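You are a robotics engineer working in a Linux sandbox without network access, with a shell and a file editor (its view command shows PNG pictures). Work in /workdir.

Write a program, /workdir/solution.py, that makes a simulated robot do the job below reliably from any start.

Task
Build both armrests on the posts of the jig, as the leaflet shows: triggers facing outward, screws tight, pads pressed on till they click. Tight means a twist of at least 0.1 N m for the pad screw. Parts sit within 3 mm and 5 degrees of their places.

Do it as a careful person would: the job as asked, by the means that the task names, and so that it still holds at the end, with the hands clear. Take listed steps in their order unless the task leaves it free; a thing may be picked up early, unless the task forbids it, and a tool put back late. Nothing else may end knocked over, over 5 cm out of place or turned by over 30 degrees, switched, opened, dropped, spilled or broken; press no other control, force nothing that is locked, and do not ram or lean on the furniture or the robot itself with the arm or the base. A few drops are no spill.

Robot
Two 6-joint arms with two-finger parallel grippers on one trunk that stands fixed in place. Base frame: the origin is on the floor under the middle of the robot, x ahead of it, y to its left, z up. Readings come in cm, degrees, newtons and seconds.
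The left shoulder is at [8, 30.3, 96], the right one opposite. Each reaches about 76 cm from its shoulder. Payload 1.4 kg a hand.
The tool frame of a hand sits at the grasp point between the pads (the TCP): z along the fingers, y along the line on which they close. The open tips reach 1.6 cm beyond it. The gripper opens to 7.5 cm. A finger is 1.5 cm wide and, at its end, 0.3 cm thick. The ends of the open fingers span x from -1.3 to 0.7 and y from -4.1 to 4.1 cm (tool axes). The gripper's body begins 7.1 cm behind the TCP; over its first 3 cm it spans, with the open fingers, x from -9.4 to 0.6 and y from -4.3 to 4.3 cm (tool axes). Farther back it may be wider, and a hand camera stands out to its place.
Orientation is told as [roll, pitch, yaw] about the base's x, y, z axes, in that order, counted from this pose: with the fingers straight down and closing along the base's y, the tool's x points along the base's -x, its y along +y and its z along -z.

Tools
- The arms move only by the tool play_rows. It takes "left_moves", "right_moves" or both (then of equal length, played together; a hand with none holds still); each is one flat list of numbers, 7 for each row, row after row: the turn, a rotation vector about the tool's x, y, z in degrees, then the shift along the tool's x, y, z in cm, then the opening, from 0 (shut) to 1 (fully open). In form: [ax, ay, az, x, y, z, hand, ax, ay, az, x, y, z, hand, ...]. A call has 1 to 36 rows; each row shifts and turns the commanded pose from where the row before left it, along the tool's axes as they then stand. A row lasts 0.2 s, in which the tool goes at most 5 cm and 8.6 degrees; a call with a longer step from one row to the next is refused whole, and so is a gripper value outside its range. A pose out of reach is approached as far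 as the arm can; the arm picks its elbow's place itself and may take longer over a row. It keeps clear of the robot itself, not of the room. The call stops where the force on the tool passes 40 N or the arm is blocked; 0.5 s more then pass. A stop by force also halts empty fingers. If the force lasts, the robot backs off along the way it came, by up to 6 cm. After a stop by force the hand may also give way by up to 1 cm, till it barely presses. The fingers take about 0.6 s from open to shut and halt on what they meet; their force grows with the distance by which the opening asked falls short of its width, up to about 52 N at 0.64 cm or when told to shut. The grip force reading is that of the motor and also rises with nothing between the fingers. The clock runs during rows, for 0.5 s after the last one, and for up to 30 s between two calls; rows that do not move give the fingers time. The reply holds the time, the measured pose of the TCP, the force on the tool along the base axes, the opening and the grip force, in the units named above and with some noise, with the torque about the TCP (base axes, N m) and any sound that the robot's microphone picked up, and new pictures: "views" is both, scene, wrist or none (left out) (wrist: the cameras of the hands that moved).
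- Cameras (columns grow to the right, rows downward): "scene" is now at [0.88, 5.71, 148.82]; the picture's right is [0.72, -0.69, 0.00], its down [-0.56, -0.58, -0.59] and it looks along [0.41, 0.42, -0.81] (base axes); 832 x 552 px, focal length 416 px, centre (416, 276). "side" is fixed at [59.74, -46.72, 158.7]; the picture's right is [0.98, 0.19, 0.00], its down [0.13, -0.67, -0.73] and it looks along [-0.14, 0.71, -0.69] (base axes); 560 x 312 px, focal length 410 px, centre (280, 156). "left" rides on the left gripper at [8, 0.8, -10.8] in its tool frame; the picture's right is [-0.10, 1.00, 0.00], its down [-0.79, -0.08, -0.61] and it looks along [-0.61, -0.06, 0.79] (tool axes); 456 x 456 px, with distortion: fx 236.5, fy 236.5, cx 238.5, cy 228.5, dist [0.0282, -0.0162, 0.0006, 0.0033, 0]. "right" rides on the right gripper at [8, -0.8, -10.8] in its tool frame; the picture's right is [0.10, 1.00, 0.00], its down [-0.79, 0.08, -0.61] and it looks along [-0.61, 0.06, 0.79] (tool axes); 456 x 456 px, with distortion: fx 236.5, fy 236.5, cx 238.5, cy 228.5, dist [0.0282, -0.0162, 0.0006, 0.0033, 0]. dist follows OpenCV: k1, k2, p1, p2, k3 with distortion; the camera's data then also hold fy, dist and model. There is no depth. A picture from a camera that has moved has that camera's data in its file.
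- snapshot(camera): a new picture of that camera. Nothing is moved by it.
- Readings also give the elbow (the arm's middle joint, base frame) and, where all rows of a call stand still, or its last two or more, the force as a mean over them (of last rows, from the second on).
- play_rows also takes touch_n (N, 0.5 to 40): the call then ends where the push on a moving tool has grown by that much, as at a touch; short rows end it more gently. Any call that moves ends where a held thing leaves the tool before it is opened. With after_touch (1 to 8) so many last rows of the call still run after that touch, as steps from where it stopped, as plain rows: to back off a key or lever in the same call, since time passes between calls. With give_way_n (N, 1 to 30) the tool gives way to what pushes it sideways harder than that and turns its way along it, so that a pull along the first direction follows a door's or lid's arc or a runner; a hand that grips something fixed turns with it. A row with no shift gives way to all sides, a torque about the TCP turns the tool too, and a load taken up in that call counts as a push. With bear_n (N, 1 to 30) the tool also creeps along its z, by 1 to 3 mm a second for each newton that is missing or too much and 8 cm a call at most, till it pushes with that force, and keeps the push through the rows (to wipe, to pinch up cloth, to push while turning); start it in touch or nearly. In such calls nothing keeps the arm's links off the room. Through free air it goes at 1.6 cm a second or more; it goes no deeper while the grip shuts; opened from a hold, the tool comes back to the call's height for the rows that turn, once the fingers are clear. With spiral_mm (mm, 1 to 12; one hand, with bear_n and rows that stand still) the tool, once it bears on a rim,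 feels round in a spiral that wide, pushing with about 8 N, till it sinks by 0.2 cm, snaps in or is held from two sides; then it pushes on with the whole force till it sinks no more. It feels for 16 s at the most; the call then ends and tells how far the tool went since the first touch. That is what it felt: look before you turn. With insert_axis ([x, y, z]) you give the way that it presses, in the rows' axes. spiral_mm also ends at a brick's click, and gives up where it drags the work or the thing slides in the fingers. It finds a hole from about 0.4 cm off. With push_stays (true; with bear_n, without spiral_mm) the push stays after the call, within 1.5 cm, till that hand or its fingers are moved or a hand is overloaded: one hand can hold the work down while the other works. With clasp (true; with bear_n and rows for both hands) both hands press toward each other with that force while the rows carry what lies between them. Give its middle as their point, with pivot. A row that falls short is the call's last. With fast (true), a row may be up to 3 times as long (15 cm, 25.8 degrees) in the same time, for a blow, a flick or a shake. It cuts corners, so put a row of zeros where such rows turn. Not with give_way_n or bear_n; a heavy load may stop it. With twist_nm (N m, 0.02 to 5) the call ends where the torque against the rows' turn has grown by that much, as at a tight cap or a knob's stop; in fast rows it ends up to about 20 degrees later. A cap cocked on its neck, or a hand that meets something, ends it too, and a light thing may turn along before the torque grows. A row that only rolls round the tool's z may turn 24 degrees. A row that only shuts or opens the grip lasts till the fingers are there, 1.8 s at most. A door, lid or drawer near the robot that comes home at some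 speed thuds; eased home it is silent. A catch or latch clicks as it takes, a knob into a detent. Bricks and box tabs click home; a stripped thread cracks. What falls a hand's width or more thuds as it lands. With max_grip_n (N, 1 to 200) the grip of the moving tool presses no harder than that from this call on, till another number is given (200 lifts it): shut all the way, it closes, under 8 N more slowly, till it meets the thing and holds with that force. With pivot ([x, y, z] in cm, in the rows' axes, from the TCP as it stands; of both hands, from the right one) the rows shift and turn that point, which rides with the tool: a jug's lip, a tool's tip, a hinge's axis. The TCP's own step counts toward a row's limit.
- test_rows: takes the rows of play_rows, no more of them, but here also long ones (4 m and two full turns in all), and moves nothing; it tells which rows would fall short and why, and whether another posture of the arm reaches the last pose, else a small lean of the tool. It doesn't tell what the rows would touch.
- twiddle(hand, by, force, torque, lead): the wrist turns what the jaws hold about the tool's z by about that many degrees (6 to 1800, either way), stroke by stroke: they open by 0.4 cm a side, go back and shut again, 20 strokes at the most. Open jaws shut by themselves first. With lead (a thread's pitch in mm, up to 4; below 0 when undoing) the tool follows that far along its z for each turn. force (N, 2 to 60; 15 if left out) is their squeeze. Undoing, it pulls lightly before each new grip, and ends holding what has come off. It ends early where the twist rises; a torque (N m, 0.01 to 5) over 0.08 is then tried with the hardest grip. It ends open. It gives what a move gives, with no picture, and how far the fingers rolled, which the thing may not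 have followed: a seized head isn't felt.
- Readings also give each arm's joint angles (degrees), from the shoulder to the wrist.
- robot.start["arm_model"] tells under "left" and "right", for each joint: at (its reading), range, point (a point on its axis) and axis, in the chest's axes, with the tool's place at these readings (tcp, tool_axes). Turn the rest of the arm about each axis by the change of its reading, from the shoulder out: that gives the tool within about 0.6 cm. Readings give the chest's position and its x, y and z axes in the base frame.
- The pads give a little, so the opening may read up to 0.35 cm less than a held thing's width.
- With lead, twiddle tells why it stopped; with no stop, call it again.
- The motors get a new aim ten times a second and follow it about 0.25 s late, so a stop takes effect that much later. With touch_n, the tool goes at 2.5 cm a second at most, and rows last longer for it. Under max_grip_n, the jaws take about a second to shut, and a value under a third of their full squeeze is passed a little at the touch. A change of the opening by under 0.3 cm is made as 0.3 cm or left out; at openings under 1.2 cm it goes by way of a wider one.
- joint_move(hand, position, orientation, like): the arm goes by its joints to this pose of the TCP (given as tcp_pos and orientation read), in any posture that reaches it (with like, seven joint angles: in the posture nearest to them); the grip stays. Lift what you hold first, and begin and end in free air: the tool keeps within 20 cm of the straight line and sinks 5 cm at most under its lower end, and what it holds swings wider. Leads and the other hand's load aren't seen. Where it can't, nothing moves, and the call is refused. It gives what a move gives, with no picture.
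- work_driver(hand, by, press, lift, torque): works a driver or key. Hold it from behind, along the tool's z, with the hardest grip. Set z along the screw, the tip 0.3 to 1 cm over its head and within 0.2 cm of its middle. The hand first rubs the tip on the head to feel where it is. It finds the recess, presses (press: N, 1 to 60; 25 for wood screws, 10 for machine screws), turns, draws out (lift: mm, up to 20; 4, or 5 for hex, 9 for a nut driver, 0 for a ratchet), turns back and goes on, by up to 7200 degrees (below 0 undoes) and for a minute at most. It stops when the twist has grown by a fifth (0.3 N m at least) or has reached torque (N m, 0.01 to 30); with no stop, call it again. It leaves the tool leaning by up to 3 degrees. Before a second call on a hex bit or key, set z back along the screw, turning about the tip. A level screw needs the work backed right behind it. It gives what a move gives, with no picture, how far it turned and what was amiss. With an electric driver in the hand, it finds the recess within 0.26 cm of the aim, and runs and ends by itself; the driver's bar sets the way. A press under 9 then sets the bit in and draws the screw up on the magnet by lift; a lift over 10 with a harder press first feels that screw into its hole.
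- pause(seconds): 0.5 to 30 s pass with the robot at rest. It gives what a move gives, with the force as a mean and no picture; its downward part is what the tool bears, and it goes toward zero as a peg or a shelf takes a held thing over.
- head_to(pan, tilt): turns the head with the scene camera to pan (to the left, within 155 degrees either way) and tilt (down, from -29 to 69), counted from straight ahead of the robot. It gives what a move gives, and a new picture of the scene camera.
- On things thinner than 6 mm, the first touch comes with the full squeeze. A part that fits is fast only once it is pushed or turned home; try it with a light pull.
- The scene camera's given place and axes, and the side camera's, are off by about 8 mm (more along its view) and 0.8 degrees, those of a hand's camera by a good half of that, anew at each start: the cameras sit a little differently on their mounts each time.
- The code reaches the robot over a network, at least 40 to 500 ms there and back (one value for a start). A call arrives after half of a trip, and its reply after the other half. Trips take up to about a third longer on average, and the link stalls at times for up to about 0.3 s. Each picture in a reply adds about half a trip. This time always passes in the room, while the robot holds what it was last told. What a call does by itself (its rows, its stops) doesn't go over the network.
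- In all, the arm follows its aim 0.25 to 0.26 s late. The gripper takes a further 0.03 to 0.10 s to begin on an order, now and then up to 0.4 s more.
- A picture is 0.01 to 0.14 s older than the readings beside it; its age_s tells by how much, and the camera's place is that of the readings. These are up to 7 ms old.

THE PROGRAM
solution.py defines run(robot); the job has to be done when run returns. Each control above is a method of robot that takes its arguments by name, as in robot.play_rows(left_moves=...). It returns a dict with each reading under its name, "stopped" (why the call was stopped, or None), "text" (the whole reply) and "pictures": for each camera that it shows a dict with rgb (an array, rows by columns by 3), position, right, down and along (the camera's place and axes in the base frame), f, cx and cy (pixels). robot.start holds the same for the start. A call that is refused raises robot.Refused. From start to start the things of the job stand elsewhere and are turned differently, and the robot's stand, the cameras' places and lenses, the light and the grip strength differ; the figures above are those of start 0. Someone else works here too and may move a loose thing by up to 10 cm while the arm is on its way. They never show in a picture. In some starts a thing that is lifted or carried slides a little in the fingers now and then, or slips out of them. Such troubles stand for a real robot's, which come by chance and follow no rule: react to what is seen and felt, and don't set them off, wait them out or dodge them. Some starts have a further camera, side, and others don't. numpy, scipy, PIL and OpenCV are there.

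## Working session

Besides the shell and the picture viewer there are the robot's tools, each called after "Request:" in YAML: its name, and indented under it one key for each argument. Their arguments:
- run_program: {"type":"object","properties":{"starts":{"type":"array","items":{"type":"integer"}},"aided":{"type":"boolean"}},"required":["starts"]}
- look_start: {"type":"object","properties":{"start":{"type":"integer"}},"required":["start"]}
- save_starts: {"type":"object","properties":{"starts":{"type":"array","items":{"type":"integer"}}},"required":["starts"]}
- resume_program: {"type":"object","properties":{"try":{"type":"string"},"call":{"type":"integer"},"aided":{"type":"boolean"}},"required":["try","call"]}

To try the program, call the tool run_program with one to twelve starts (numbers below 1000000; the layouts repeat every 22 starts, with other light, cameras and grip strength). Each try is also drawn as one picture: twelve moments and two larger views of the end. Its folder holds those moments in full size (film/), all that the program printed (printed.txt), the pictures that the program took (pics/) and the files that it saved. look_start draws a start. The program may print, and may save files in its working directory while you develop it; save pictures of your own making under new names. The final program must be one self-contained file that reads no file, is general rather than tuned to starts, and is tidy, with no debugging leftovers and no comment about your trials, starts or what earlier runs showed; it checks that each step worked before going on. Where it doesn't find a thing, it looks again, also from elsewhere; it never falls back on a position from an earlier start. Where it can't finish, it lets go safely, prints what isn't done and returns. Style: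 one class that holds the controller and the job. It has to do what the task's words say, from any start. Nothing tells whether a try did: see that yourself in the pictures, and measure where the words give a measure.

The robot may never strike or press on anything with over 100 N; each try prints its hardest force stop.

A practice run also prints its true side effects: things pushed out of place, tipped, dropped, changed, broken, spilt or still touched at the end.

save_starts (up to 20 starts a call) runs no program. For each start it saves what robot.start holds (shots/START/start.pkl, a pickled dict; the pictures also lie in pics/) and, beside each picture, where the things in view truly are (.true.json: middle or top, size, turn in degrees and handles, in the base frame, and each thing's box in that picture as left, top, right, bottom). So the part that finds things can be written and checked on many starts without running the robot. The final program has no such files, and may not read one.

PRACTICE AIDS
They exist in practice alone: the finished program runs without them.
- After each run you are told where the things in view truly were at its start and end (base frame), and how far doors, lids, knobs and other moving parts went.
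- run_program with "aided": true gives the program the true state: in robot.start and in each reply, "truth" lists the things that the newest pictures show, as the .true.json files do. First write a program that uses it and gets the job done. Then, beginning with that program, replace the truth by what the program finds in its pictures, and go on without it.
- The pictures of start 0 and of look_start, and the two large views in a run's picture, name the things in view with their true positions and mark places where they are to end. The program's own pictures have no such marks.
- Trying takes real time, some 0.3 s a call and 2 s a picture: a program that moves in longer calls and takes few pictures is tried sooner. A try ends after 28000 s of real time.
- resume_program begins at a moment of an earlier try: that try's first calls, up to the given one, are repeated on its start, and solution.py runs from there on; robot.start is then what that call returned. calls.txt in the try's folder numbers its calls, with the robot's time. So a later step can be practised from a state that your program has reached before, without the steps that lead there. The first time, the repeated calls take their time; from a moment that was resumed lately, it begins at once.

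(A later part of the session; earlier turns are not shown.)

```bash
cd /workdir; cat > dev.py <<'E'
import pickle,time,os
class Dev:
    def __init__(s,robot):
        s.r=robot; s.last=robot.start; s.log=[('start',{},s.strip(robot.start))]
    def strip(s,d):
        d=dict(d); return d
    def call(s,name,**k):
        d=getattr(s.r,name)(**k)
        s.log.append((name,k,s.strip(d)))
        if 'left_tcp_pos' in d: s.last=d
        return d
    def save(s): pickle.dump(s.log,open('log.pkl','wb'))
    def pose(s,h):
        return np.array(s.last[h+'_tcp_pos']),rpy2R(s.last[h+'_orientation'])
    def rows(s,p0,R0_,p1,R1,op,step=4.0,ang=8.0,hold=0):
        rv=Rot.from_matrix(R0_.T@R1).as_rotvec(degrees=True)
        n=max(1,int(np.ceil(max(np.linalg.norm(p1-p0)/step,np.linalg.norm(rv)/ang))))
        out=[];R=R0_
        for i in range(n):
            out+=list(rv/n)+list(R.T@(p1-p0)/n)+[op]
            R=R@Rot.from_rotvec(rv/n,degrees=True).as_matrix()
        out+=[0,0,0,0,0,0,op]*hold
        return [float(x) for x in out]
    def go(s,h,p,R,op=1.0,step=4.0,hold=0,**k):
        p0,R0_=s.pose(h)
        d=s.call('play_rows',**{h+'_moves':s.rows(p0,R0_,np.array(p,float),R,op,step,hold=hold)},**k)
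        p1,R1=s.pose(h)
        print(h,'go',np.round(p,2),'err',np.round(p1-p,2),np.round(Rot.from_matrix(R1@R.T).as_rotvec(degrees=True),1),'F',d[h+'_wrist_force'],'q',d[h+'_joint angles'],'t',d['time_s'],d['stopped'])
        return d
def toolR(az,tilt,roll=0):
    # tool leaning outward by tilt toward azimuth az, then rolled about its own z
    return rz(az)@ry(-tilt)@R0@rz(roll)
E
cat > e1.py <<'E'
def run(robot):
    print(os.getcwd(),os.listdir('.'),os.path.exists('/workdir/kin.py'),dir(robot))
    D=Dev(robot)
    try:
        D.go('right',[25,-45,100],toolR(-30,0))
        d=D.go('left',[40,20,100],toolR(-10,10)); print(d['text']); print(d.keys())
        for i in range(3):
            d=D.call('play_rows',left_moves=[0,0,0,0,0,0,1]); print(d['left_tcp_pos'],d['left_orientation'])
        for i in range(6):
            d=D.call('play_rows',left_moves=[0,0,0,0,0,0.2,1]); print(d['left_tcp_pos'],d['left_orientation'],d['left_joint angles'])
        for i in range(6):
            d=D.call('play_rows',left_moves=[0,0,0,0,0,-0.2,1]); print(d['left_tcp_pos'],d['left_orientation'],d['left_joint angles'])
        for i in range(6):
            d=D.call('play_rows',left_moves=[0,0,0,0,0.2,0,1]); print(d['left_tcp_pos'],d['left_orientation'],d['left_joint angles'])
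        for i in range(6):
            d=D.call('play_rows',left_moves=[0,0,0,0,-0.2,0,1]); print(d['left_tcp_pos'],d['left_orientation'],d['left_joint angles'])
        for p,t in (([62,20,95],35),([70,20,93],45),([70,8,93],45),([68,14,90],40)):
            d=D.go('left',p,toolR(0,t),views='wrist')
        print(d['text']); print(d['truth'])
        d=D.go('left',[30,45,100],toolR(30,0))
        d=D.call('head_to',pan=0,tilt=45); print(d['text'])
        d=D.call('snapshot',camera='side'); print(d['text'],d.keys())
    finally: D.save()
E
cat kin.py dev.py e1.py > solution.py
```

```text
(no output)
```

Request:
run_program:
  starts: [10]
  aided: true

```text
start 10: the program ran to its end; ended at 35 s after 36 calls; force stops 0; side effects: none; picture: runs/004_start10/film.png
truly, at the start (base frame, cm): arm column middle [43.3, 15.0, 78.2], turned -94.0 degrees; height trigger middle [24.2, 10.8, 74.8], turned 37.0 degrees; trigger spring middle [35.0, -10.2, 74.9], turned 34.0 degrees; pad plate middle [62.8, 21.9, 74.5], turned 91.0 degrees; arm column middle [66.1, -0.9, 78.2], turned 141.0 degrees; height trigger middle [35.3, -31.5, 74.8], turned -153.0 degrees; trigger spring middle [52.1, -28.6, 74.9], turned -121.0 degrees; pad plate middle [52.8, -19.8, 74.5], turned -96.0 degrees; pad screw middle [68.7, 8.6, 74.4], turned 41.0 degrees; pad screw middle [53.8, 17.3, 74.4], turned 104.0 degrees; arm pad middle [57.2, 38.6, 75.4], turned 39.0 degrees; pad screw middle [44.2, 24.4, 74.4], turned 46.0 degrees; pad screw middle [48.5, -13.7, 74.4], turned -100.0 degrees; arm pad middle [48.2, -39.3, 75.4], turned -83.0 degrees; short gas lift middle [36.6, 71.5, 84.1], turned -90.0 degrees; edge strip middle [54.1, -49.0, 74.4], turned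 -90.0 degrees
truly, at the end (base frame, cm): arm column middle [43.3, 15.0, 78.2], turned -94.0 degrees; height trigger middle [24.2, 10.8, 74.8], turned 37.0 degrees; trigger spring middle [35.0, -10.2, 74.9], turned 34.0 degrees; pad plate middle [62.8, 21.9, 74.5], turned 91.0 degrees; arm column middle [66.1, -0.9, 78.2], turned 141.0 degrees; height trigger middle [35.3, -31.5, 74.8], turned -153.0 degrees; trigger spring middle [52.1, -28.6, 74.9], turned -121.0 degrees; pad plate middle [52.8, -19.8, 74.5], turned -96.0 degrees; pad screw middle [68.7, 8.6, 74.4], turned 41.0 degrees; arm pad middle [57.2, 38.6, 75.4], turned 39.0 degrees; pad screw middle [44.2, 24.4, 74.4], turned 46.0 degrees; pad screw middle [48.5, -13.7, 74.4], turned -100.0 degrees; arm pad middle [48.2, -39.3, 75.4], turned -83.0 degrees; short gas lift middle [36.6, 71.5, 84.1], turned -90.0 degrees; cross screwdriver middle [55.5, 70.3, 84.1], turned -90.0 degrees; edge strip middle [54.1, -49.0, 74.4], turned -90.0 degrees
truly, parts that move: way bar (green end pushed in: it drives in; red: o slides from -5 (shut) to 5 (open) mm: 5 at the start, 5 to 5 on the way, 5 at the end
.6, 8.4], 'yaw': 141.0, 'tilt': 0, 'foot_top_z': [74.0, 82.4]}, {'name': 'height trigger', 'centre': [35.3, -31.5, 74.8], 'size': [4.9, 2.4, 1.6], 'yaw': -153.0, 'tilt': 0, 'foot_top_z': [74.0, 75.5]}, {'name': 'trigger spring', 'centre': [52.1, -28.6, 74.9], 'size': [1.2, 1.2, 1.9], 'yaw': -121.0, 'tilt': 0, 'foot_top_z': [74.0, 75.9]}, {'name': 'pad plate', 'centre': [52.8, -19.8, 74.5], 'size': [4.0, 14.0, 1.1], 'yaw': -96.0, 'tilt': 0, 'foot_top_z': [74.0, 75.1]}, {'name': 'pad screw', 'centre': [68.7, 8.6, 74.4], 'size': [1.1, 1.1, 1.8], 'yaw': 41.0, 'tilt': 78, 'foot_top_z': [73.6, 75.3]}, {'name':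 'arm pad', 'centre': [57.2, 38.6, 75.4], 'size': [5.6, 20.0, 2.8], 'yaw': 39.0, 'tilt': 0, 'foot_top_z': [74.0, 76.7]}, {'name': 'pad screw', 'centre': [44.2, 24.4, 74.4], 'size': [1.1, 1.1, 1.8], 'yaw': 46.0, 'tilt': 78, 'foot_top_z': [73.6, 75.3]}, {'name': 'pad screw', 'centre': [48.5, -13.7, 74.4], 'size': [1.1, 1.1, 1.8], 'yaw': -100.0, 'tilt': 78, 'foot_top_z': [73.6, 75.3]}, {'name': 'arm pad', 'centre': [48.2, -39.3, 75.4], 'size': [5.6, 20.0, 2.8], 'yaw': -83.0, 'tilt': 0, 'foot_top_z': [74.0, 76.7]}, {'name': 'leaflet', 'centre': [83.9, 14.3, 87.3], 'size': [42.0, 19.3, 26.5], 'yaw': -95.0, 'tilt': 0, 'foot_top_z': [74.0, 100.5]}, {'name': 'electric cross screwdriver', 'centre': [70.0, -18.7, 89.9], 'size': [4.2, 4.2, 13.4], 'yaw': -90.0, 'tilt': 0, 'foot_top_z': [83.2, 96.6]}, {'name': 'way bar (green end pushed in: it drives in; red: o', 'centre': [69.5, -18.7, 84.8], 'moves': 'slides', 'axis': [-1.0, 0.0, -0.01], 'now': 0.5, 'shut_open': [-0.5, 0.5]}]
left go [ 30  45 100] err [-0.25 -0.5  -1.03] [-1.1  0.4  0.4] F [-3.2, -1.9, -4.3] q [-31.6, 11.9, 0.0, 89.4, 79.7, 89.2, -1.2] t 33.8 None
time_s: 35.0
left_tcp_pos: [30.1, 44.69, 99.42]
left_orientation: [-0.8, -0.1, 30.4]
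left_wrist_force: [-0.6, -1.5, -1.8]
left_moment: [0.01, 0.0, -0.02]
left_opening: 7.5
left_grasp_force: 0.0
left_joint angles: [-31.6, 11.8, 0.0, 88.3, 79.8, 89.2, -1.2]
left_elbow: [12.3, 33.9, 121.8]
right_tcp_pos: [25.08, -45.15, 99.82]
right_orientation: [-0.3, 0.0, -29.6]
right_wrist_force: [0.5, -1.7, 0.6]
right_moment: [-0.07, 0.01, 0.0]
right_opening: 7.5
right_grasp_force: 0.1
right_joint angles: [-36.9, 3.4, 0.0, 97.0, 79.6, 90.3, -7.4]
right_elbow: [8.79, -32.09, 122.42]
chest position: [0.0, -0.02, 95.99]
chest axes: [[1.0, 0.0, 0.0], [0.0, 1.0, 0.0], [0.0, 0.0, 1.0]]
head pan, tilt: [0.0, 45.1]
taken dict_keys(['stopped', 'text', 'taken', 'truth', 'pictures'])
```

```bash
cd /workdir; ls -R runs/004_start10 | head -60; cut -c1-260 runs/004_start10/printed.txt | head -90; head -8 runs/004_start10/calls.txt | cut -c1-250
```

```text
runs/004_start10:
calls.txt
film
film.png
log.pkl
pics
printed.txt
solution.py

runs/004_start10/film:
00_0s.png
01_5s.png
02_5s.png
03_11s.png
04_17s.png
05_22s.png
06_22s.png
07_27s.png
08_34s.png
09_35s.png
10_35s.png
11_35s.png

runs/004_start10/pics:
000_left.json
000_left.png
000_right.json
000_right.png
000_scene.json
000_scene.png
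000_side.json
000_side.png
034_left.json
034_left.png
036_left.json
036_left.png
037_left.json
037_left.png
038_left.json
038_left.png
041_scene.json
041_scene.png
042_side.json
042_side.png
/workdir/runs/004_start10 ['.link', 'solution.py', 'printed.txt', 'pics'] True ['Refused', '__class__', '__delattr__', '__dict__', '__dir__', '__doc__', '__eq__', '__firstlineno__', '__format__', '__ge__', '__getattr__', '__getattribute__', '__getstate__', '__
right go [ 25 -45 100] err [ 0.24 -0.21 -0.1 ] [-0.4  0.   0.9] F [2.4, -0.6, 1.8] q [-36.7, 3.5, 0.0, 96.7, 79.6, 90.4, -7.5] t 1.4 None
left go [ 40  20 100] err [-0.6   0.41  0.02] [-0.2  0.4 -0.2] F [-4.0, 1.6, -2.8] q [15.6, 17.7, 0.0, 78.5, 74.1, 90.6, 5.4] t 3.6 None
time_s: 3.6
left_tcp_pos: [39.4, 20.41, 100.02]
left_orientation: [-0.3, -9.6, -10.1]
left_wrist_force: [-4.0, 1.6, -2.8]
left_moment: [0.0, -0.04, -0.09]
left_opening: 7.5
left_grasp_force: 0.0
left_joint angles: [15.6, 17.7, 0.0, 78.5, 74.1, 90.6, 5.4]
left_elbow: [15.7, 27.3, 121.1]
right_tcp_pos: [25.19, -45.17, 99.85]
right_orientation: [-0.3, 0.0, -29.3]
right_wrist_force: [2.6, -1.1, 1.2]
right_moment: [-0.02, 0.01, 0.04]
right_opening: 7.5
right_grasp_force: 0.1
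right_joint angles: [-36.7, 3.5, 0.0, 96.9, 79.6, 90.3, -7.4]
right_elbow: [8.89, -32.2, 122.4]
left joints allow a turn about the tool's z of: [130.0, -110.0]
chest position: [0.0, -0.02, 95.99]
chest axes: [[1.0, 0.0, 0.0], [0.0, 1.0, 0.0], [0.0, 0.0, 1.0]]
head pan, tilt: [-14.1, 59.7]
dict_keys(['stopped', 'text', 'time_s', 'left_tcp_pos', 'left_orientation', 'left_wrist_force', 'left_moment', 'left_opening', 'left_grasp_force', 'left_joint angles', 'left_elbow', 'right_tcp_pos', 'right_orientation', 'right_wrist_force', 'right_moment', 'ri
[39.42, 20.36, 99.99] [-0.4, -9.7, -10.2]
[39.42, 20.35, 99.99] [-0.4, -9.7, -10.2]
[39.43, 20.35, 99.99] [-0.4, -9.7, -10.2]
[39.64, 20.28, 99.89] [-0.4, -9.6, -10.2] [15.7, 18.4, 0.0, 78.0, 74.1, 90.6, 5.4]
[39.77, 20.18, 99.87] [-0.4, -9.9, -10.1] [15.7, 18.4, 0.0, 78.0, 73.7, 90.6, 5.6]
[39.83, 20.15, 99.84] [-0.4, -10.0, -10.1] [15.8, 18.4, 0.0, 78.0, 73.5, 90.6, 5.6]
[40.06, 20.08, 99.72] [-0.4, -10.4, -10.1] [15.8, 18.6, 0.0, 78.0, 73.0, 90.6, 5.6]
[40.09, 20.06, 99.6] [-0.4, -10.4, -10.1] [15.8, 18.6, 0.0, 78.3, 72.7, 90.6, 5.6]
[40.24, 20.02, 99.43] [-0.4, -10.4, -10.1] [15.8, 18.9, 0.0, 78.3, 72.4, 90.6, 5.6]
[40.23, 20.02, 99.43] [-0.4, -10.4, -10.1] [15.8, 18.9, 0.0, 78.3, 72.4, 90.6, 5.6]
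[40.23, 20.02, 99.43] [-0.4, -10.4, -10.1] [15.8, 18.9, 0.0, 78.3, 72.4, 90.6, 5.6]
[40.1, 20.06, 99.42] [-0.4, -10.1, -10.1] [15.8, 18.9, 0.0, 78.3, 72.7, 90.6, 5.6]
[40.12, 20.07, 99.62] [-0.4, -10.1, -10.1] [15.8, 19.0, 0.0, 77.7, 73.2, 90.6, 5.6]
[39.98, 20.04, 99.73] [-0.4, -9.9, -10.1] [15.9, 18.9, 0.0, 77.6, 73.6, 90.6, 5.8]
[39.95, 20.0, 99.93] [-0.4, -9.9, -10.1] [15.9, 19.0, 0.0, 77.1, 74.1, 90.6, 5.8]
[39.96, 20.09, 100.0] [-0.4, -9.9, -10.0] [15.8, 19.0, 0.0, 76.8, 74.3, 90.6, 5.8]
[39.99, 20.19, 100.03] [-0.4, -9.9, -9.9] [15.7, 19.0, 0.0, 76.8, 74.2, 90.6, 5.7]
[40.06, 20.26, 100.02] [-0.4, -10.0, -9.8] [15.5, 19.0, 0.0, 76.9, 74.2, 90.6, 5.6]
[40.08, 20.52, 100.01] [-0.3, -10.0, -9.7] [15.2, 18.9, 0.0, 76.9, 74.2, 90.6, 5.3]
[40.15, 20.69, 100.04] [-0.3, -9.9, -9.7] [14.9, 19.0, 0.0, 76.9, 74.2, 90.6, 5.1]
[40.2, 20.92, 100.01] [-0.2, -9.9, -9.7] [14.5, 18.9, 0.0, 76.9, 74.2, 90.6, 4.8]
[40.18, 20.87, 100.02] [-0.2, -9.9, -9.8] [14.7, 19.0, 0.0, 76.9, 74.3, 90.6, 4.8]
[40.16, 20.79, 100.01] [-0.2, -9.9, -9.9] [14.8, 19.0, 0.0, 76.9, 74.3, 90.6, 4.8]
[40.1, 20.62, 100.01] [-0.3, -9.9, -10.0] [15.0, 19.0, 0.0, 76.9, 74.3, 90.6, 5.0]
[40.04, 20.38, 100.03] [-0.3, -9.9, -10.1] [15.4, 19.0, 0.0, 76.8, 74.3, 90.6, 5.3]
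[39.99, 20.2, 100.02] [-0.3, -9.9, -10.1] [15.6, 19.0, 0.0, 76.8, 74.3, 90.6, 5.5]
[39.95, 20.04, 100.03] [-0.4, -9.9, -10.1] [15.9, 19.0, 0.0, 76.8, 74.3, 90.6, 5.8]
left go [62 20 95] err [-0.77 -0.35  0.  ] [ 0.5  0.6 -0.7] F [-10.3, 2.3, -3.2] q [11.9, 47.6, 0.0, 48.1, 50.6, 96.7, 9.1] t 27.2 None
left go [70 20 93] err [-1.   -0.02 -0.23] [-0.4  1.5  0.5] F [1.3, -0.1, 1.6] q [10.3, 67.9, 0.0, 18.9, 50.2, 97.2, 8.2] t 28.4 None
left go [70  8 93] err [-0.04 11.51  2.2 ] [-0.9 -2.8  0.6] F [-1.5, 0.7, 2.7] q [10.7, 67.7, 0.0, 16.1, 48.9, 97.7, 8.4] t 29.4 None
left go [68 14 90] err [-0.18  2.8  -0.52] [ 0.5 -0.   0.1] F [3.6, -0.7, -2.3] q [13.7, 71.8, 0.0, 16.9, 52.1, 99.2, 10.4] t 30.4 None
time_s: 30.4
left_tcp_pos: [67.82, 16.8, 89.48]
left_orientation: [0.6, -40.0, -0.3]
left_wrist_force: [3.6, -0.7, -2.3]
left_moment: [0.01, 0.08, -0.05]
left_opening: 7.5
left_grasp_force: 0.0
left_joint angles: [13.7, 71.8, 0.0, 16.9, 52.1, 99.2, 10.4]
left_elbow: [32.3, 23.6, 104.19]
left hand out of reach, approached as far as the arm can: row 2 (row 2: the arm is stretched; short by 3.8 cm and 4.0 degrees)
right_tcp_pos: [25.08, -45.16, 99.82]
right_orientation: [-0.3, 0.0, -29.6]
right_wrist_force: [0.7, -1.7, 0.8]
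right_moment: [-0.03, 0.06, 0.03]
right_opening: 7.5
right_grasp_force: 0.1
right_joint angles: [-36.9, 3.4, 0.0, 97.0, 79.6, 90.3, -7.4]
right_elbow: [8.79, -32.09, 122.42]
left joints allow a turn about the tool's z of: [50.0, -110.0]
chest position: [0.0, -0.02, 95.99]
chest axes: [[1.0, 0.0, 0.0], [0.0, 1.0, 0.0], [0.0, 0.0, 1.0]]
head pan, tilt: [-14.1, 59.7]
[{'name': 'arm column', 'centre': [43.3, 15.0, 78.2], 'size': [3.8, 9.6, 8.4], 'yaw': -94.0, 'tilt': 0, 'foot_top_z': [74.0, 82.4]}, {'name': 'height trigger', 'centre': [24.2, 10.8, 74.8], 'size': [4.9, 2.4, 1.6], 'yaw': 37.0, 'tilt': 0, 'foot_top_z': [74.0, 
left go [ 30  45 100] err [-0.25 -0.5  -1.03] [-1.1  0.4  0.4] F [-3.2, -1.9, -4.3] q [-31.6, 11.9, 0.0, 89.4, 79.7, 89.2, -1.2] t 33.8 None
time_s: 35.0
left_tcp_pos: [30.1, 44.69, 99.42]
left_orientation: [-0.8, -0.1, 30.4]
left_wrist_force: [-0.6, -1.5, -1.8]
left_moment: [0.01, 0.0, -0.02]
left_opening: 7.5
left_grasp_force: 0.0
left_joint angles: [-31.6, 11.8, 0.0, 88.3, 79.8, 89.2, -1.2]
left_elbow: [12.3, 33.9, 121.8]
right_tcp_pos: [25.08, -45.15, 99.82]
1 1.4 s play_rows
2 3.6 s play_rows
3 4.4 s play_rows
4 5.2 s play_rows
5 6.0 s play_rows
6 6.8 s play_rows
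7 7.6 s play_rows
8 8.4 s play_rows
```

```bash
cd /workdir; python3 sheet.py v/a.png 2 2 runs/004_start10/pics/03{4,6,7,8}_left.png
```

```text
(no output)
```

View /workdir/v/a.png

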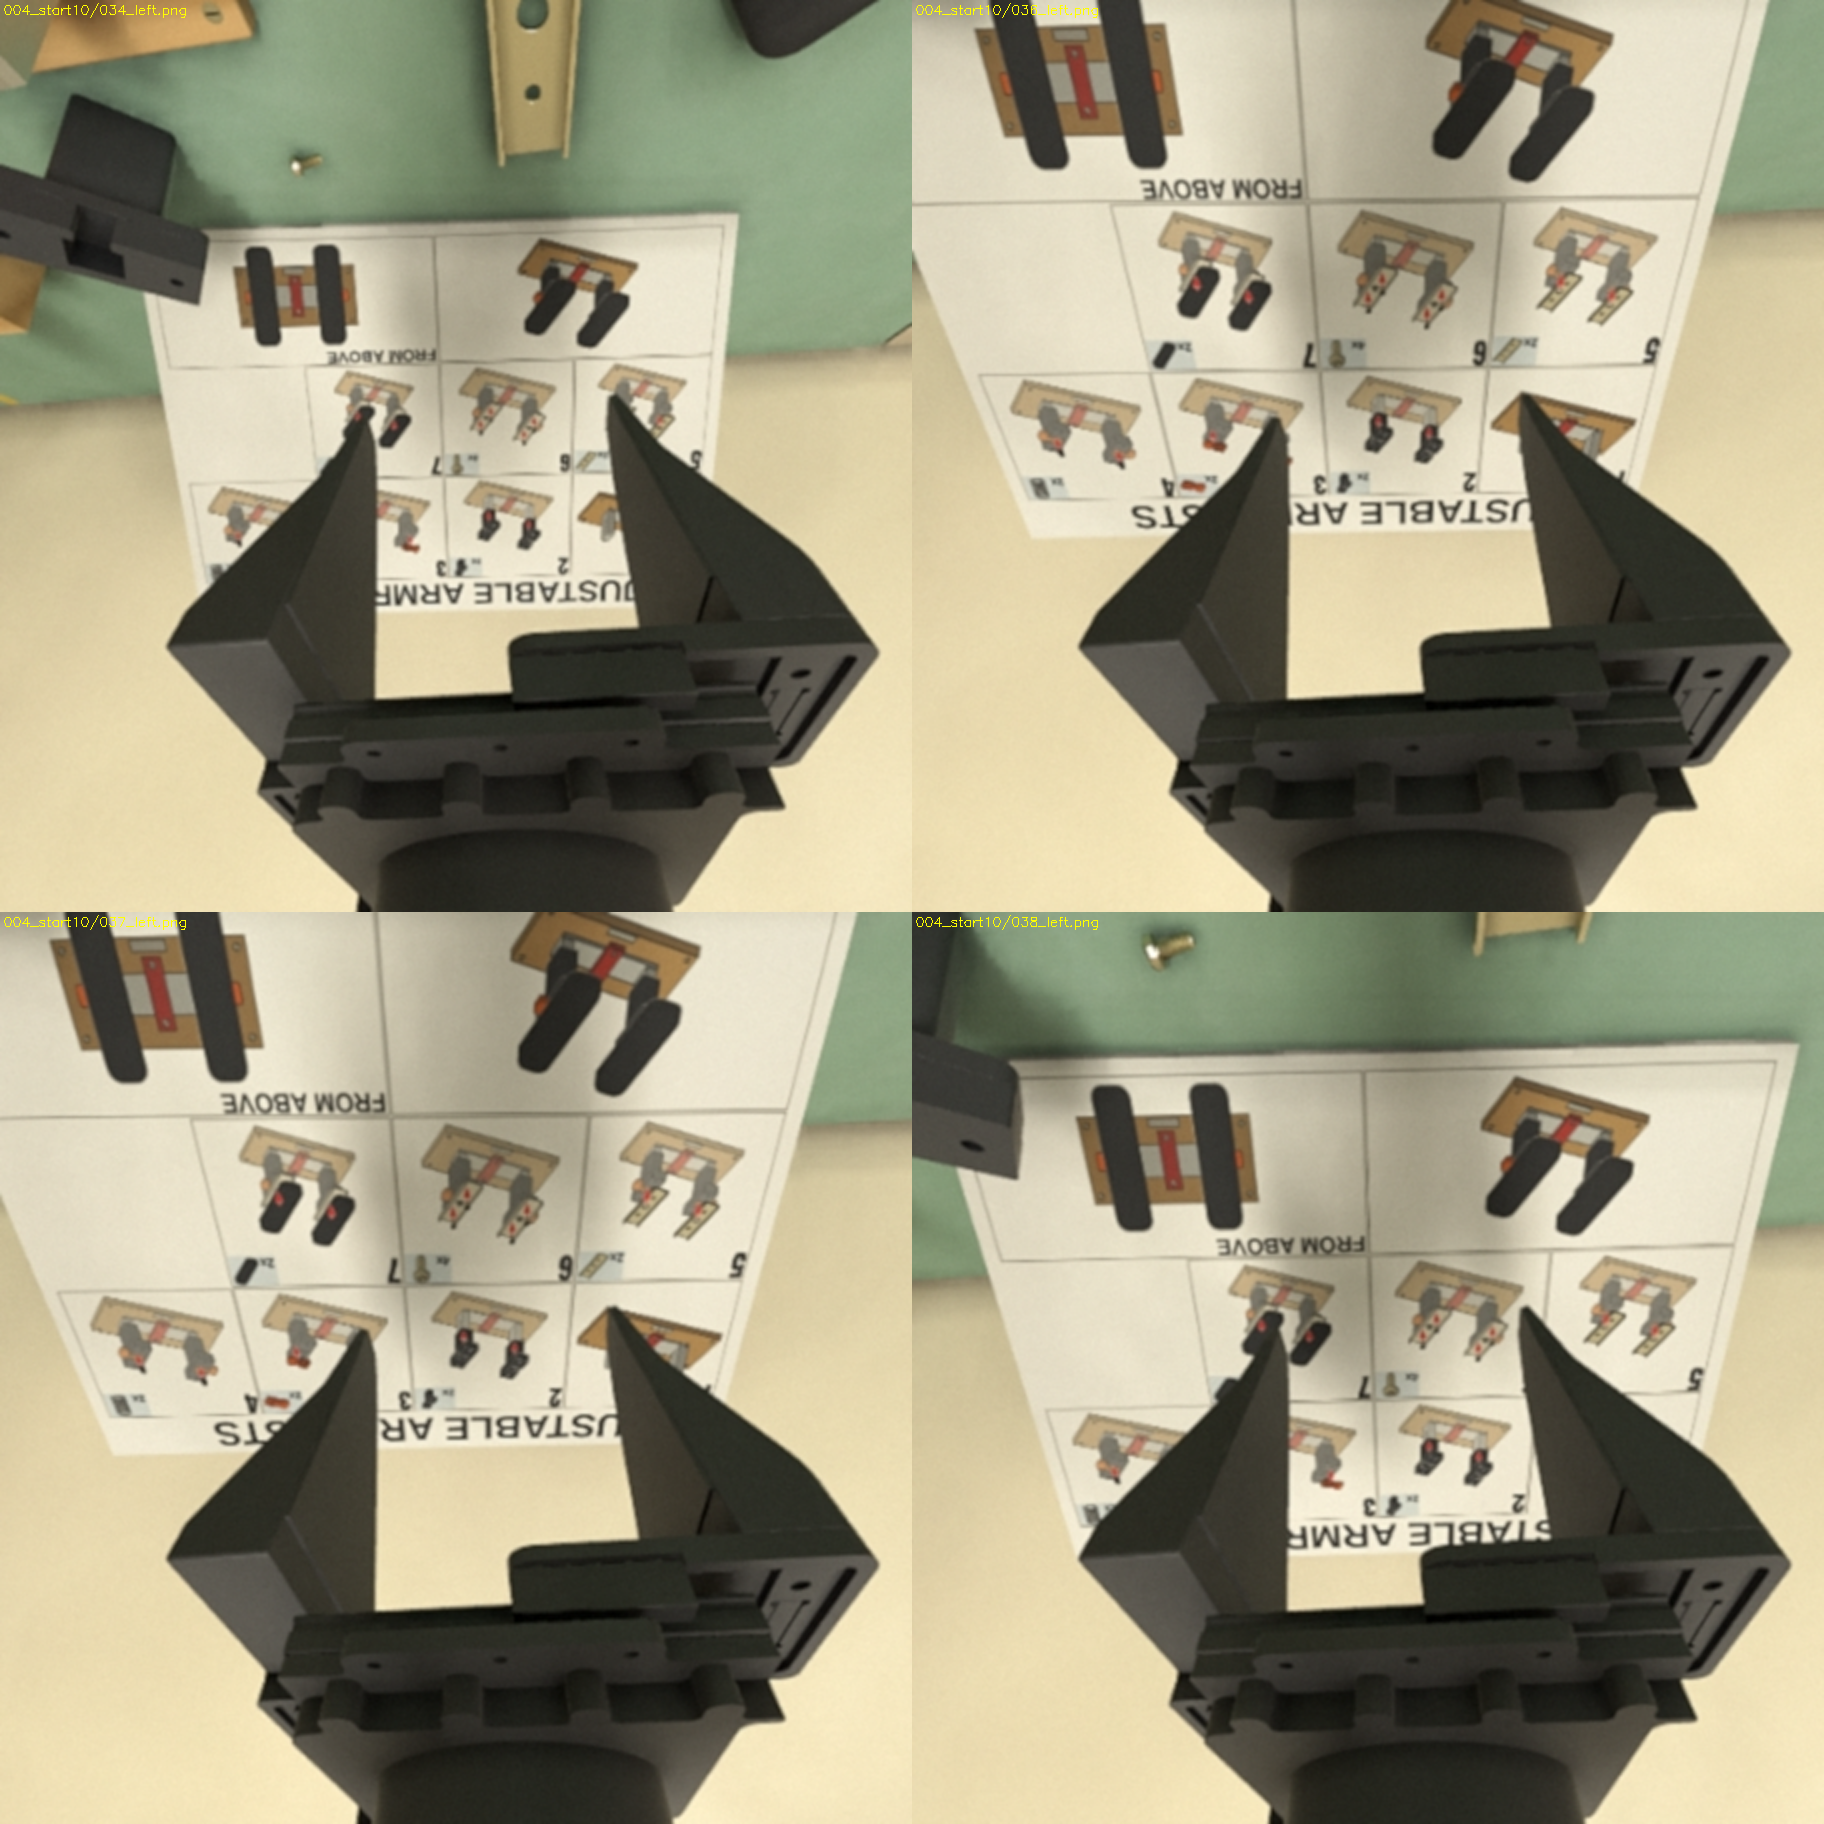

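```bash
cd /workdir; cat > dev.py <<'E'
import pickle,time,os
CAM={'left':(np.array([8,.8,-10.8]),np.array([[-.10,1,0],[-.79,-.08,-.61],[-.61,-.06,.79]]).T),
     'right':(np.array([8,-.8,-10.8]),np.array([[.10,1,0],[-.79,.08,-.61],[-.61,.06,.79]]).T)}
HULL=np.array([[x,y,z] for x in(-1.3,.7) for y in(-4.1,4.1) for z in (1.6,)]+[[x,y,z] for x in(-9.4,.6) for y in(-6,0,6) for z in(-7.1,-11)]+[[8+a,b,-10.8+c] for a in(-2,2.5) for b in(-2.5,2.5) for c in(-2.5,2)])
def inlim(q,m=3): return q is not None and np.all(q>LIM[:,0]+m) and np.all(q<LIM[:,1]-m) and q[2]>22
class Dev:
    def __init__(s,robot):
        s.r=robot; s.last=robot.start; s.log=[('start',{},dict(robot.start),{})]
        s.cmd={h:s.pose(h) for h in SIDE}
    def call(s,name,**k):
        d=getattr(s.r,name)(**k)
        s.log.append((name,k,dict(d),dict(s.cmd)))
        if 'left_tcp_pos' in d: s.last=d
        return d
    def save(s): pickle.dump(s.log,open('log.pkl','wb'))
    def pose(s,h):
        return np.array(s.last[h+'_tcp_pos']),rpy2R(s.last[h+'_orientation'])
    def q(s,h): return np.delete(s.last[h+'_joint angles'],2)
    def rows(s,p0,R0_,p1,R1,op,step=4.0,ang=8.0,hold=0):
        rv=Rot.from_matrix(R0_.T@R1).as_rotvec(degrees=True)
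        n=max(1,int(np.ceil(max(np.linalg.norm(p1-p0)/step,np.linalg.norm(rv)/ang))))
        out=[];R=R0_
        for i in range(n):
            out+=list(rv/n)+list(R.T@(p1-p0)/n)+[op]
            R=R@Rot.from_rotvec(rv/n,degrees=True).as_matrix()
        out+=[0,0,0,0,0,0,op]*hold
        return [float(x) for x in out]
    def show(s,h,tag=''):
        d=s.last;p,R=s.cmd[h];p1,R1=s.pose(h);qc=ik(h,p,R)
        print(h,tag,np.round(p,2),'err',np.round(p1-p,2),np.round(Rot.from_matrix(R1@R.T).as_rotvec(degrees=True),1),'dq',None if qc is None else np.round(s.q(h)-qc,1),'F',d[h+'_wrist_force'],'op',d[h+'_opening'],d[h+'_grasp_force'],'t',d['time_s'],d['stopped'])
    def go(s,h,p,R,op=1.0,step=4.0,hold=0,**k):
        p0,R0_=s.cmd[h]; p=np.array(p,float); s.cmd[h]=(p,R)
        d=s.call('play_rows',**{h+'_moves':s.rows(p0,R0_,p,R,op,step,hold=hold)},**k)
        s.show(h,'go'); return d
    def jm(s,h,p,R):
        p=np.array(p,float); s.cmd[h]=(p,R)
        d=s.call('joint_move',hand=h,position=[float(x) for x in p],orientation=[float(x) for x in R2rpy(R)])
        s.show(h,'jm'); return d
    def goq(s,h,q1,op=1.0,hold=1,**k):
        p,R=s.cmd[h]; q0=ik(h,p,R)
        for n in range(1,36):
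            P=[fk(h,q0+(q1-q0)*i/n) for i in range(n+1)]
            if all(np.linalg.norm(a[0]-b[0])<4.5 and Rot.from_matrix(a[1].T@b[1]).magnitude()<np.radians(8.3) for a,b in zip(P,P[1:])):break
        rows=[]
        for a,b in zip(P,P[1:]): rows+=s.rows(*a,*b,op,5,8.6)
        s.cmd[h]=P[-1]
        d=s.call('play_rows',**{h+'_moves':rows+[0,0,0,0,0,0,op]*hold},**k)
        s.show(h,'goq'); return d
def toolR(az,tilt,roll=0):
    return rz(az)@ry(-tilt)@R0@rz(roll)
def sample_view(h,target,rng,dist,zmin,xmax=63,el=(40,90)):
    for _ in range(20000):
        az=rng.uniform(-180,180);e=rng.uniform(*el);d=rng.uniform(*dist)
        v=rz(az)@ry(e)@[1,0,0]
        c=np.array(target)-v*d
        ray=np.array([rng.uniform(-.15,.15),rng.uniform(-.5,-.3),1]);ray/=np.linalg.norm(ray)
        Rc=Rot.from_rotvec(v*rng.uniform(-np.pi,np.pi)).as_matrix()@Rot.align_vectors([v],[ray])[0].as_matrix()
        u,_,vt=np.linalg.svd(CAM[h][1]); R=Rc@(u@vt).T; p=c-R@CAM[h][0]
        q=ik(h,p,R)
        if not inlim(q,6):continue
        H=p+HULL@R.T
        if H[:,2].min()<zmin or H[:,0].max()>xmax or R[2,2]>-.5:continue
        return q
E
cat > e2.py <<'E'
def run(robot):
    D=Dev(robot); rng=np.random.default_rng(0)
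    try:
        D.jm('right',[25,-48,102],toolR(-40,0))
        D.jm('left',[25,48,102],toolR(40,0))
        D.call('head_to',pan=0,tilt=55)
        for h,tg in(('left',[55.5,2,77]),('right',[55,-7,77])):
            qs=[sample_view(h,tg,rng,(19,32),88) for i in range(24)]
            qs=sorted([q for q in qs if q is not None],key=lambda q:q[5])
            D.go(h,[35,20*SIDE[h],105],toolR(-20*SIDE[h],0))
            for q in qs:
                D.goq(h,q,hold=2,views='wrist')
            D.go(h,D.cmd[h][0]+[-6,0,4],D.cmd[h][1])
            D.goq(h,ik(h,[25,48*SIDE[h],102],toolR(40*SIDE[h],0)))
    finally: D.save()
E
cat kin.py dev.py e2.py > solution.py
```

```text
(no output)
```

Request:
run_program:
  starts: [14]
  aided: true

```text
start 14: the program ran to its end; ended at 107 s after 57 calls; force stops 0; side effects: none; picture: runs/005_start14/film.png
truly, at the start (base frame, cm): arm column middle [54.2, 31.7, 78.2], turned -125.0 degrees; height trigger middle [42.3, 20.0, 74.8], turned -30.0 degrees; trigger spring middle [31.6, 13.2, 74.9], turned 105.0 degrees; pad plate middle [57.7, 21.4, 74.5], turned -102.0 degrees; arm column middle [57.4, -16.2, 78.2], turned 69.0 degrees; height trigger middle [43.8, -16.8, 74.8], turned 89.0 degrees; trigger spring middle [41.7, -26.1, 74.9], turned -49.0 degrees; pad plate middle [54.7, -25.4, 74.5], turned -86.0 degrees; pad screw middle [66.5, 13.4, 74.4], turned -91.0 degrees; pad screw middle [43.6, 14.0, 74.4], turned 78.0 degrees; arm pad middle [55.8, 49.9, 75.4], turned -115.0 degrees; pad screw middle [38.6, -12.0, 74.4], turned -152.0 degrees; arm pad middle [40.0, -36.8, 75.4], turned 82.0 degrees; short gas lift middle [36.6, 76.5, 84.1], turned -90.0 degrees; edge strip middle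 [54.1, -44.0, 74.4], turned -90.0 degrees; back slat middle [55.6, -49.0, 75.4], turned 0.0 degrees
truly, at the end (base frame, cm): arm column middle [54.2, 31.7, 78.2], turned -125.0 degrees; height trigger middle [42.3, 20.0, 74.8], turned -30.0 degrees; trigger spring middle [31.6, 13.2, 74.9], turned 105.0 degrees; pad plate middle [57.7, 21.4, 74.5], turned -102.0 degrees; arm column middle [57.4, -16.2, 78.2], turned 69.0 degrees; height trigger middle [43.8, -16.8, 74.8], turned 89.0 degrees; trigger spring middle [41.7, -26.1, 74.9], turned -49.0 degrees; pad plate middle [54.7, -25.4, 74.5], turned -86.0 degrees; pad screw middle [66.5, 13.4, 74.4], turned -91.0 degrees; pad screw middle [43.6, 14.0, 74.4], turned 78.0 degrees; arm pad middle [55.8, 49.9, 75.4], turned -115.0 degrees; arm pad middle [40.0, -36.8, 75.4], turned 82.0 degrees; short gas lift middle [36.6, 76.5, 84.1], turned -90.0 degrees
truly, parts that move: way bar (green end pushed in: it drives in; red: o slides from -5 (shut) to 5 (open) mm: 5 at the start, 5 to 5 on the way, 5 at the end; electric cross screwdriver shaft turns from 0 (shut) to 360 (open) degrees: 0 at the start, 0 to 0 on the way, 0 at the end
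21.7  -9.3   0.5  -1.6] F [4.3, -1.5, 0.4] op 7.5 0.0 t 80.8 None
right goq [ 52.47 -10.95  92.64] err [ -2.37 -22.12  -1.39] [ -0.4  -0.9 -27.5] dq [-27.6 -17.5  32.8 -16.2   0.4  -0.1] F [-3.9, 2.6, 0.5] op 7.5 0.1 t 82.3 None
right goq [46.65 -9.92 93.04] err [ -1.18 -19.5   -1.94] [  0.2   0.5 -27.3] dq [-26.  -11.1  19.   -7.4   0.4   1.2] F [2.9, -0.7, 0.4] op 7.5 0.0 t 83.9 None
right goq [ 49.93 -17.1   92.96] err [ -4.98 -20.1   -1.47] [ -0.7  -0.8 -27.1] dq [-28.7 -12.2  20.6  -8.6  -0.1  -1.9] F [-3.3, 1.3, -0.7] op 7.5 0.1 t 85.7 None
right goq [52.09 -9.87 93.65] err [ -1.93 -21.84  -1.31] [  0.2  -0.7 -27.1] dq [-26.6 -13.7  23.4 -10.5   0.1   0.5] F [-4.1, 0.4, -1.6] op 7.5 0.0 t 87.2 None
right goq [50.33 -5.43 91.21] err [  0.33 -21.61  -1.28] [  0.8  -0.7 -26.8] dq [-24.9 -13.7  24.4 -10.9   0.1   2.1] F [-4.0, -2.1, -1.6] op 7.5 0.0 t 88.8 None
right goq [ 52.19 -15.02  90.95] err [ -4.27 -21.44  -1.33] [ -0.7  -0.4 -27.7] dq [-28.8 -15.4  29.7 -14.2   0.7  -1.2] F [-2.7, 2.9, -0.1] op 7.5 0.2 t 91.4 None
right goq [48.05 -6.66 92.42] err [  0.17 -20.4   -1.86] [  0.3   0.7 -27.2] dq [-25.1 -10.9  19.6  -7.6   0.4   2.2] F [3.0, -0.8, 0.3] op 7.5 0.0 t 93.8 None
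right goq [ 54.44 -13.1   91.1 ] err [ -3.65 -22.76  -1.32] [ -0.6  -0.9 -27.3] dq [-28.  -13.7  25.1 -12.1   0.3  -0.8] F [-3.6, 1.7, 0.5] op 7.5 0.1 t 95.7 None
right goq [ 53.14 -11.    96.52] err [ -2.48 -22.31  -2.16] [  0.3   0.7 -27.1] dq [-27.3 -13.7  25.6 -11.1  -0.4  -0. ] F [4.4, -1.4, -0.1] op 7.5 0.0 t 97.1 None
right goq [54.15 -9.8  90.68] err [ -2.22 -22.82  -1.49] [ -0.6  -0.5 -26.7] dq [-27.  -19.2  37.3 -18.5   0.6  -0.4] F [-6.2, 1.8, -1.1] op 7.5 0.1 t 98.5 None
right goq [51.71 -9.54 93.1 ] err [ -1.63 -21.78  -2.07] [  0.3   0.5 -27. ] dq [-26.9 -12.3  23.5 -10.7  -0.4   0.2] F [3.6, -0.9, -0.8] op 7.5 0.0 t 100.0 None
right goq [ 55.   -12.68  91.66] err [ -3.59 -22.95  -1.35] [ -0.6  -0.8 -26.9] dq [-27.5 -19.7  37.4 -18.3   0.5  -0.6] F [-5.6, 1.8, -1.0] op 7.5 0.1 t 101.4 None
right goq [ 54.61 -13.19  92.72] err [ -3.46 -22.75  -2.  ] [ -0.7   0.5 -27.1] dq [-27.9 -11.3  21.8  -9.7   0.6  -1.2] F [3.4, -1.3, 0.7] op 7.5 0.0 t 103.0 None
right go [ 48.61 -13.19  96.72] err [ -2.57 -20.4   -1.86] [ -0.6  -0.7 -27.5] dq [-28.5 -11.3  19.1  -8.1   0.1  -1.1] F [3.9, -2.0, 0.7] op 7.5 0.1 t 104.1 None
right goq [ 25. -48. 102.] err [-16.24  -5.19  -2.23] [  1.   -0.5 -27.7] dq [-38.2  -6.3  12.1  -5.   -0.8 -10.5] F [0.6, 0.2, -1.7] op 7.5 0.0 t 107.0 None
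```

```bash
cd /workdir; head -36 runs/005_start14/printed.txt | cut -c1-170; python3 - <<'E'
import pickle
L=pickle.load(open('runs/005_start14/log.pkl','rb'))
for i in (2,4,28,29,30,31): print(i,L[i][0],[l for l in L[i][2]['text'].split('\n') if not any(l.startswith(x) for x in('left_','right_','chest','head','time'))])
E
```

```text
right jm [ 25. -48. 102.] err [-0.09  0.06 -0.1 ] [-0.6  0.   0.9] dq [ 0.4 -0.6  0.9 -0.7  0.5 -0.5] F [-2.2, 3.1, -2.9] op 7.5 0.0 t 1.0 None
left jm [ 25.  48. 102.] err [-0.11 -0.09 -0.04] [ 0.4  0.  -0.8] dq [ 0.3 -0.5  0.7 -0.4  0.3 -0.5] F [-2.2, -2.8, -2.7] op 7.5 0.0 t 2.0 None
left go [ 35.  20. 105.] err [-4.68 12.82 -1.64] [-0.3 -0.6 27. ] dq [-25.9 -16.3  23.9  -8.2  -0.2   1.2] F [-3.5, -0.2, -2.4] op 7.5 0.0 t 4.9 None
left goq [48.36  0.65 91.62] err [ 2.9  21.25 -0.91] [-1.  -0.6 28. ] dq [-22.8 -10.3  18.3  -7.3   1.1   5.4] F [0.9, 0.2, 1.4] op 7.5 0.1 t 9.3 None
left goq [51.2   4.31 92.12] err [ 0.82 22.03 -1.83] [ 1.   0.4 26.9] dq [-23.4 -10.3  20.1  -8.6   1.9   3. ] F [3.5, -0.9, 0.2] op 7.5 0.0 t 10.9 None
left goq [53.89 10.21 92.67] err [-2.33 22.73 -2.39] [ 0.6  0.6 27.3] dq [-26.6 -12.6  24.8 -11.8   0.7   0.6] F [0.6, -0.1, -0.3] op 7.5 0.0 t 12.9 None
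left goq [48.72 -0.32 93.32] err [ 3.18 21.36 -1.2 ] [-1.  -0.4 27.1] dq [-22.6 -11.9  22.5  -9.1   0.5   5.1] F [-2.8, 2.6, -0.5] op 7.5 0.0 t 15.6 None
left goq [48.74  0.96 92.53] err [ 2.84 21.18 -1.61] [ 1.  -0.  27.1] dq [-22.3  -8.3  16.6  -6.2   2.8   4.5] F [3.9, -0.7, 0.2] op 7.5 0.0 t 17.0 None
left goq [48.99  9.32 95.21] err [-1.45 20.45 -2.27] [ 0.7  0.4 27.8] dq [-24.7 -13.7  24.9 -11.4   1.4   2.9] F [-0.1, 0.1, -2.6] op 7.5 0.1 t 19.0 None
left goq [55.65 12.67 92.88] err [-4.11 23.25 -1.35] [ 0.5  0.3 27.8] dq [-27.3 -16.1  28.7 -12.6   0.6   0.4] F [-3.6, -1.4, 0.1] op 7.5 0.1 t 20.6 None
left goq [50.27  5.73 91.83] err [ 0.32 21.4  -1.9 ] [-0.1  0.7 27.1] dq [-24.2 -10.1  18.9  -8.2   1.1   2.8] F [4.4, -0.3, -0.7] op 7.5 0.3 t 22.5 None
left goq [47.29  4.29 93.85] err [ 1.2  20.35 -1.27] [-0.5 -0.6 27.2] dq [-24.1 -17.3  31.9 -14.9   0.5   3.1] F [-4.3, 2.2, -0.9] op 7.5 0.1 t 24.7 None
left goq [50.4   6.07 92.78] err [ 0.03 21.58 -1.78] [ 0.6  0.1 27. ] dq [-24.9 -14.6  27.5 -12.8   1.4   1.7] F [3.2, 0.3, 1.6] op 7.5 0.0 t 26.4 None
left goq [48.25  4.34 94.05] err [ 1.07 20.81 -1.33] [-0.4 -0.7 27.1] dq [-24.7 -19.6  36.4 -17.5   0.6   2.4] F [-8.0, 2.3, -1.8] op 7.5 0.1 t 27.8 None
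left goq [49.93  2.91 92.96] err [ 1.48 21.72 -2.04] [ 1.   0.6 26.7] dq [-24.7 -15.   29.3 -13.5   1.5   1.6] F [4.5, -1.7, 1.0] op 7.5 0.0 t 29.4 None
left goq [48.78  2.45 93.1 ] err [ 1.98 21.28 -1.11] [-0.4 -0.9 27.1] dq [-24.9 -19.4  36.  -17.5   0.6   2.1] F [-5.4, 1.4, -0.2] op 7.5 0.0 t 30.8 None
left goq [48.6   7.98 93.4 ] err [-0.53 20.29 -1.78] [-0.   0.4 26.6] dq [-25.  -12.6  22.8  -9.8   0.5   1.4] F [4.7, -0.6, 1.5] op 7.5 0.0 t 32.5 None
left goq [52.06  9.78 92.91] err [-2.03 21.81 -1.48] [ 0.9 -0.2 27.2] dq [-27.3 -14.5  26.6 -12.1   0.8  -0.4] F [-3.5, -1.3, -1.7] op 7.5 0.0 t 34.7 None
left goq [47.95 -0.9  91.68] err [ 3.54 21.09 -1.28] [-0.8 -0.6 27.1] dq [-24.  -16.3  30.6 -14.2   0.5   3.3] F [-5.0, 1.7, -0.9] op 7.5 0.1 t 36.9 None
left goq [48.02 -2.36 89.93] err [ 3.88 21.56 -1.32] [-0.   0.3 27.4] dq [-23.9 -15.7  30.1 -12.9   0.9   3.6] F [-5.7, 2.1, -0.8] op 7.5 0.0 t 38.2 None
left goq [48.36  0.37 92.35] err [ 2.9  21.04 -1.21] [-0.3 -0.6 26.7] dq [-23.8 -21.1  40.2 -18.8   0.7   3. ] F [-5.0, 0.4, -0.8] op 7.5 0.1 t 39.4 None
left goq [51.48  0.3  93.85] err [ 2.56 22.6  -2.15] [ 0.6  0.6 27.1] dq [-24.9 -20.2  40.2 -19.2   1.1   2. ] F [4.1, 0.1, 1.2] op 7.5 0.1 t 41.2 None
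left goq [47.76  3.52 92.26] err [ 1.6  20.6  -1.82] [-0.   0.5 27.4] dq [-24.6 -12.6  23.6 -10.    0.6   2.9] F [4.6, -0.4, 0.8] op 7.5 0.1 t 42.6 None
left goq [51.99  1.23 90.92] err [ 1.65 22.61 -1.25] [ 0.8 -0.3 26.8] dq [-24.7 -16.7  31.  -14.2   1.4   1.8] F [-4.6, -0.3, -0.5] op 7.5 0.1 t 44.5 None
left goq [53.73  6.33 91.74] err [-0.39 22.92 -1.97] [ 0.7  0.4 27.1] dq [-26.4 -13.2  25.9 -12.5   0.8   0.5] F [4.1, 1.4, 0.6] op 7.5 0.1 t 46.3 None
left goq [47.98 -1.5  91.77] err [ 3.86 21.06 -1.17] [-0.5 -0.5 27.1] dq [-23.6 -16.1  30.3 -13.4   0.3   3.9] F [-4.7, 1.2, -1.1] op 7.5 0.0 t 48.3 None
left goq [51.8   9.82 92.98] err [-1.76 21.72 -1.91] [ 0.4  0.2 27.3] dq [-27.7 -11.4  22.5 -10.6   0.4  -0.6] F [0.2, -0.5, -2.3] op 7.5 0.1 t 51.0 None
left go [45.8   9.82 96.98] err [-0.71 19.31 -1.71] [ 0.2 -0.6 27.4] dq [-28.  -11.1  18.7  -7.9   0.   -0.8] F [3.9, 2.2, 0.5] op 7.5 0.0 t 52.0 None
left goq [ 25.  48. 102.] err [-16.18   4.96  -2.06] [-0.8 -0.3 27.8] dq [-37.9  -6.8  12.2  -4.8  -0.5 -10.2] F [0.4, -2.6, -3.3] op 7.5 0.0 t 55.0 None
right go [ 35. -20. 105.] err [ -4.56 -12.78  -1.7 ] [  0.4  -0.8 -27.3] dq [-25.9 -16.2  23.9  -8.5  -0.3   1.4] F [-3.1, -0.8, -2.3] op 7.5 0.0 t 56.7 None
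right goq [49.47 -3.34 90.41] err [  1.66 -21.52  -0.9 ] [  1.   -0.8 -28.2] dq [-23.5 -11.1  20.   -8.6   0.4   5. ] F [-0.4, -0.2, 1.1] op 7.5 0.1 t 61.1 None
right goq [53.87 -8.26 91.36] err [ -1.29 -23.01  -1.25] [ -0.4  -0.9 -27. ] dq [-25.4 -16.1  29.8 -14.6   1.    1.5] F [-3.7, -0.3, -2.1] op 7.5 0.1 t 63.2 None
right goq [51.94 -2.97 92.52] err [  1.26 -22.53  -1.28] [  0.7  -0.3 -27.2] dq [-23.8 -17.2  32.7 -15.3   0.1   3.4] F [-4.4, -1.3, -1.1] op 7.5 0.0 t 64.8 None
right goq [ 51.09 -14.17  93.01] err [ -3.76 -21.02  -1.88] [ -0.7   0.2 -27.3] dq [-26.  -12.8  22.8 -10.    1.    1.2] F [4.8, 0.4, 0.4] op 7.5 0.1 t 66.8 None
right goq [49.73 -2.16 91.92] err [  1.82 -21.56  -1.4 ] [  0.7  -0.1 -27. ] dq [-23.2 -12.4  23.6 -10.2   0.6   4. ] F [-4.3, -1.5, 0.2] op 7.5 0.0 t 68.7 None
right goq [ 53.65 -18.02  92.06] err [ -5.98 -21.75  -2.43] [ -0.7   0.8 -27.1] dq [-27.6 -15.2  30.4 -14.2   0.6  -0.8] F [-1.0, 0.2, -1.9] op 7.5 0.0 t 71.5 None
2 joint_move []
4 play_rows ['left hand out of reach, approached as far as the arm can: row 5 (row 5: joint 4 at its end (1 is at the shoulder); short by 2.5 cm and 5.0 degrees)', "left joints allow a turn about the tool's z of: [120.0, -120.0]"]
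28 play_rows ["left joints allow a turn about the tool's z of: [240.0, 0.0]"]
29 play_rows ["left joints allow a turn about the tool's z of: [240.0, 0.0]"]
30 play_rows ["left joints allow a turn about the tool's z of: [110.0, -140.0]"]
31 play_rows ['right hand out of reach, approached as far as the arm can: row 5 (row 5: joint 4 at its end (1 is at the shoulder); short by 2.6 cm and 5.0 degrees)', "right joints allow a turn about the tool's z of: [120.0, -120.0]"]
```

```bash
cd /workdir; cat > e2.py <<'E'
def run(robot):
    D=Dev(robot); rng=np.random.default_rng(0)
    try:
        D.jm('right',[25,-48,99],toolR(-40,0))
        D.jm('left',[25,48,99],toolR(40,0))
        print(D.call('test_rows',left_moves=[0,0,0,0,0,1,1]))
        D.call('head_to',pan=0,tilt=55)
        for h,tg in(('left',[55.5,3,77]),('right',[54,-3,77])):
            qs=[sample_view(h,tg,rng,(19,32),87) for i in range(24)]
            qs=sorted([q for q in qs if q is not None],key=lambda q:q[5])
            D.goq(h,ik(h,[38,20*SIDE[h],100],toolR(-20*SIDE[h],5)))
            for q in qs:
                D.goq(h,q,hold=2,views='wrist')
            D.goq(h,ik(h,[38,20*SIDE[h],100],toolR(-20*SIDE[h],5)))
            D.goq(h,ik(h,[25,48*SIDE[h],99],toolR(40*SIDE[h],0)))
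    finally: D.save()
E
cat kin.py dev.py e2.py > solution.py
```

```text
(no output)
```

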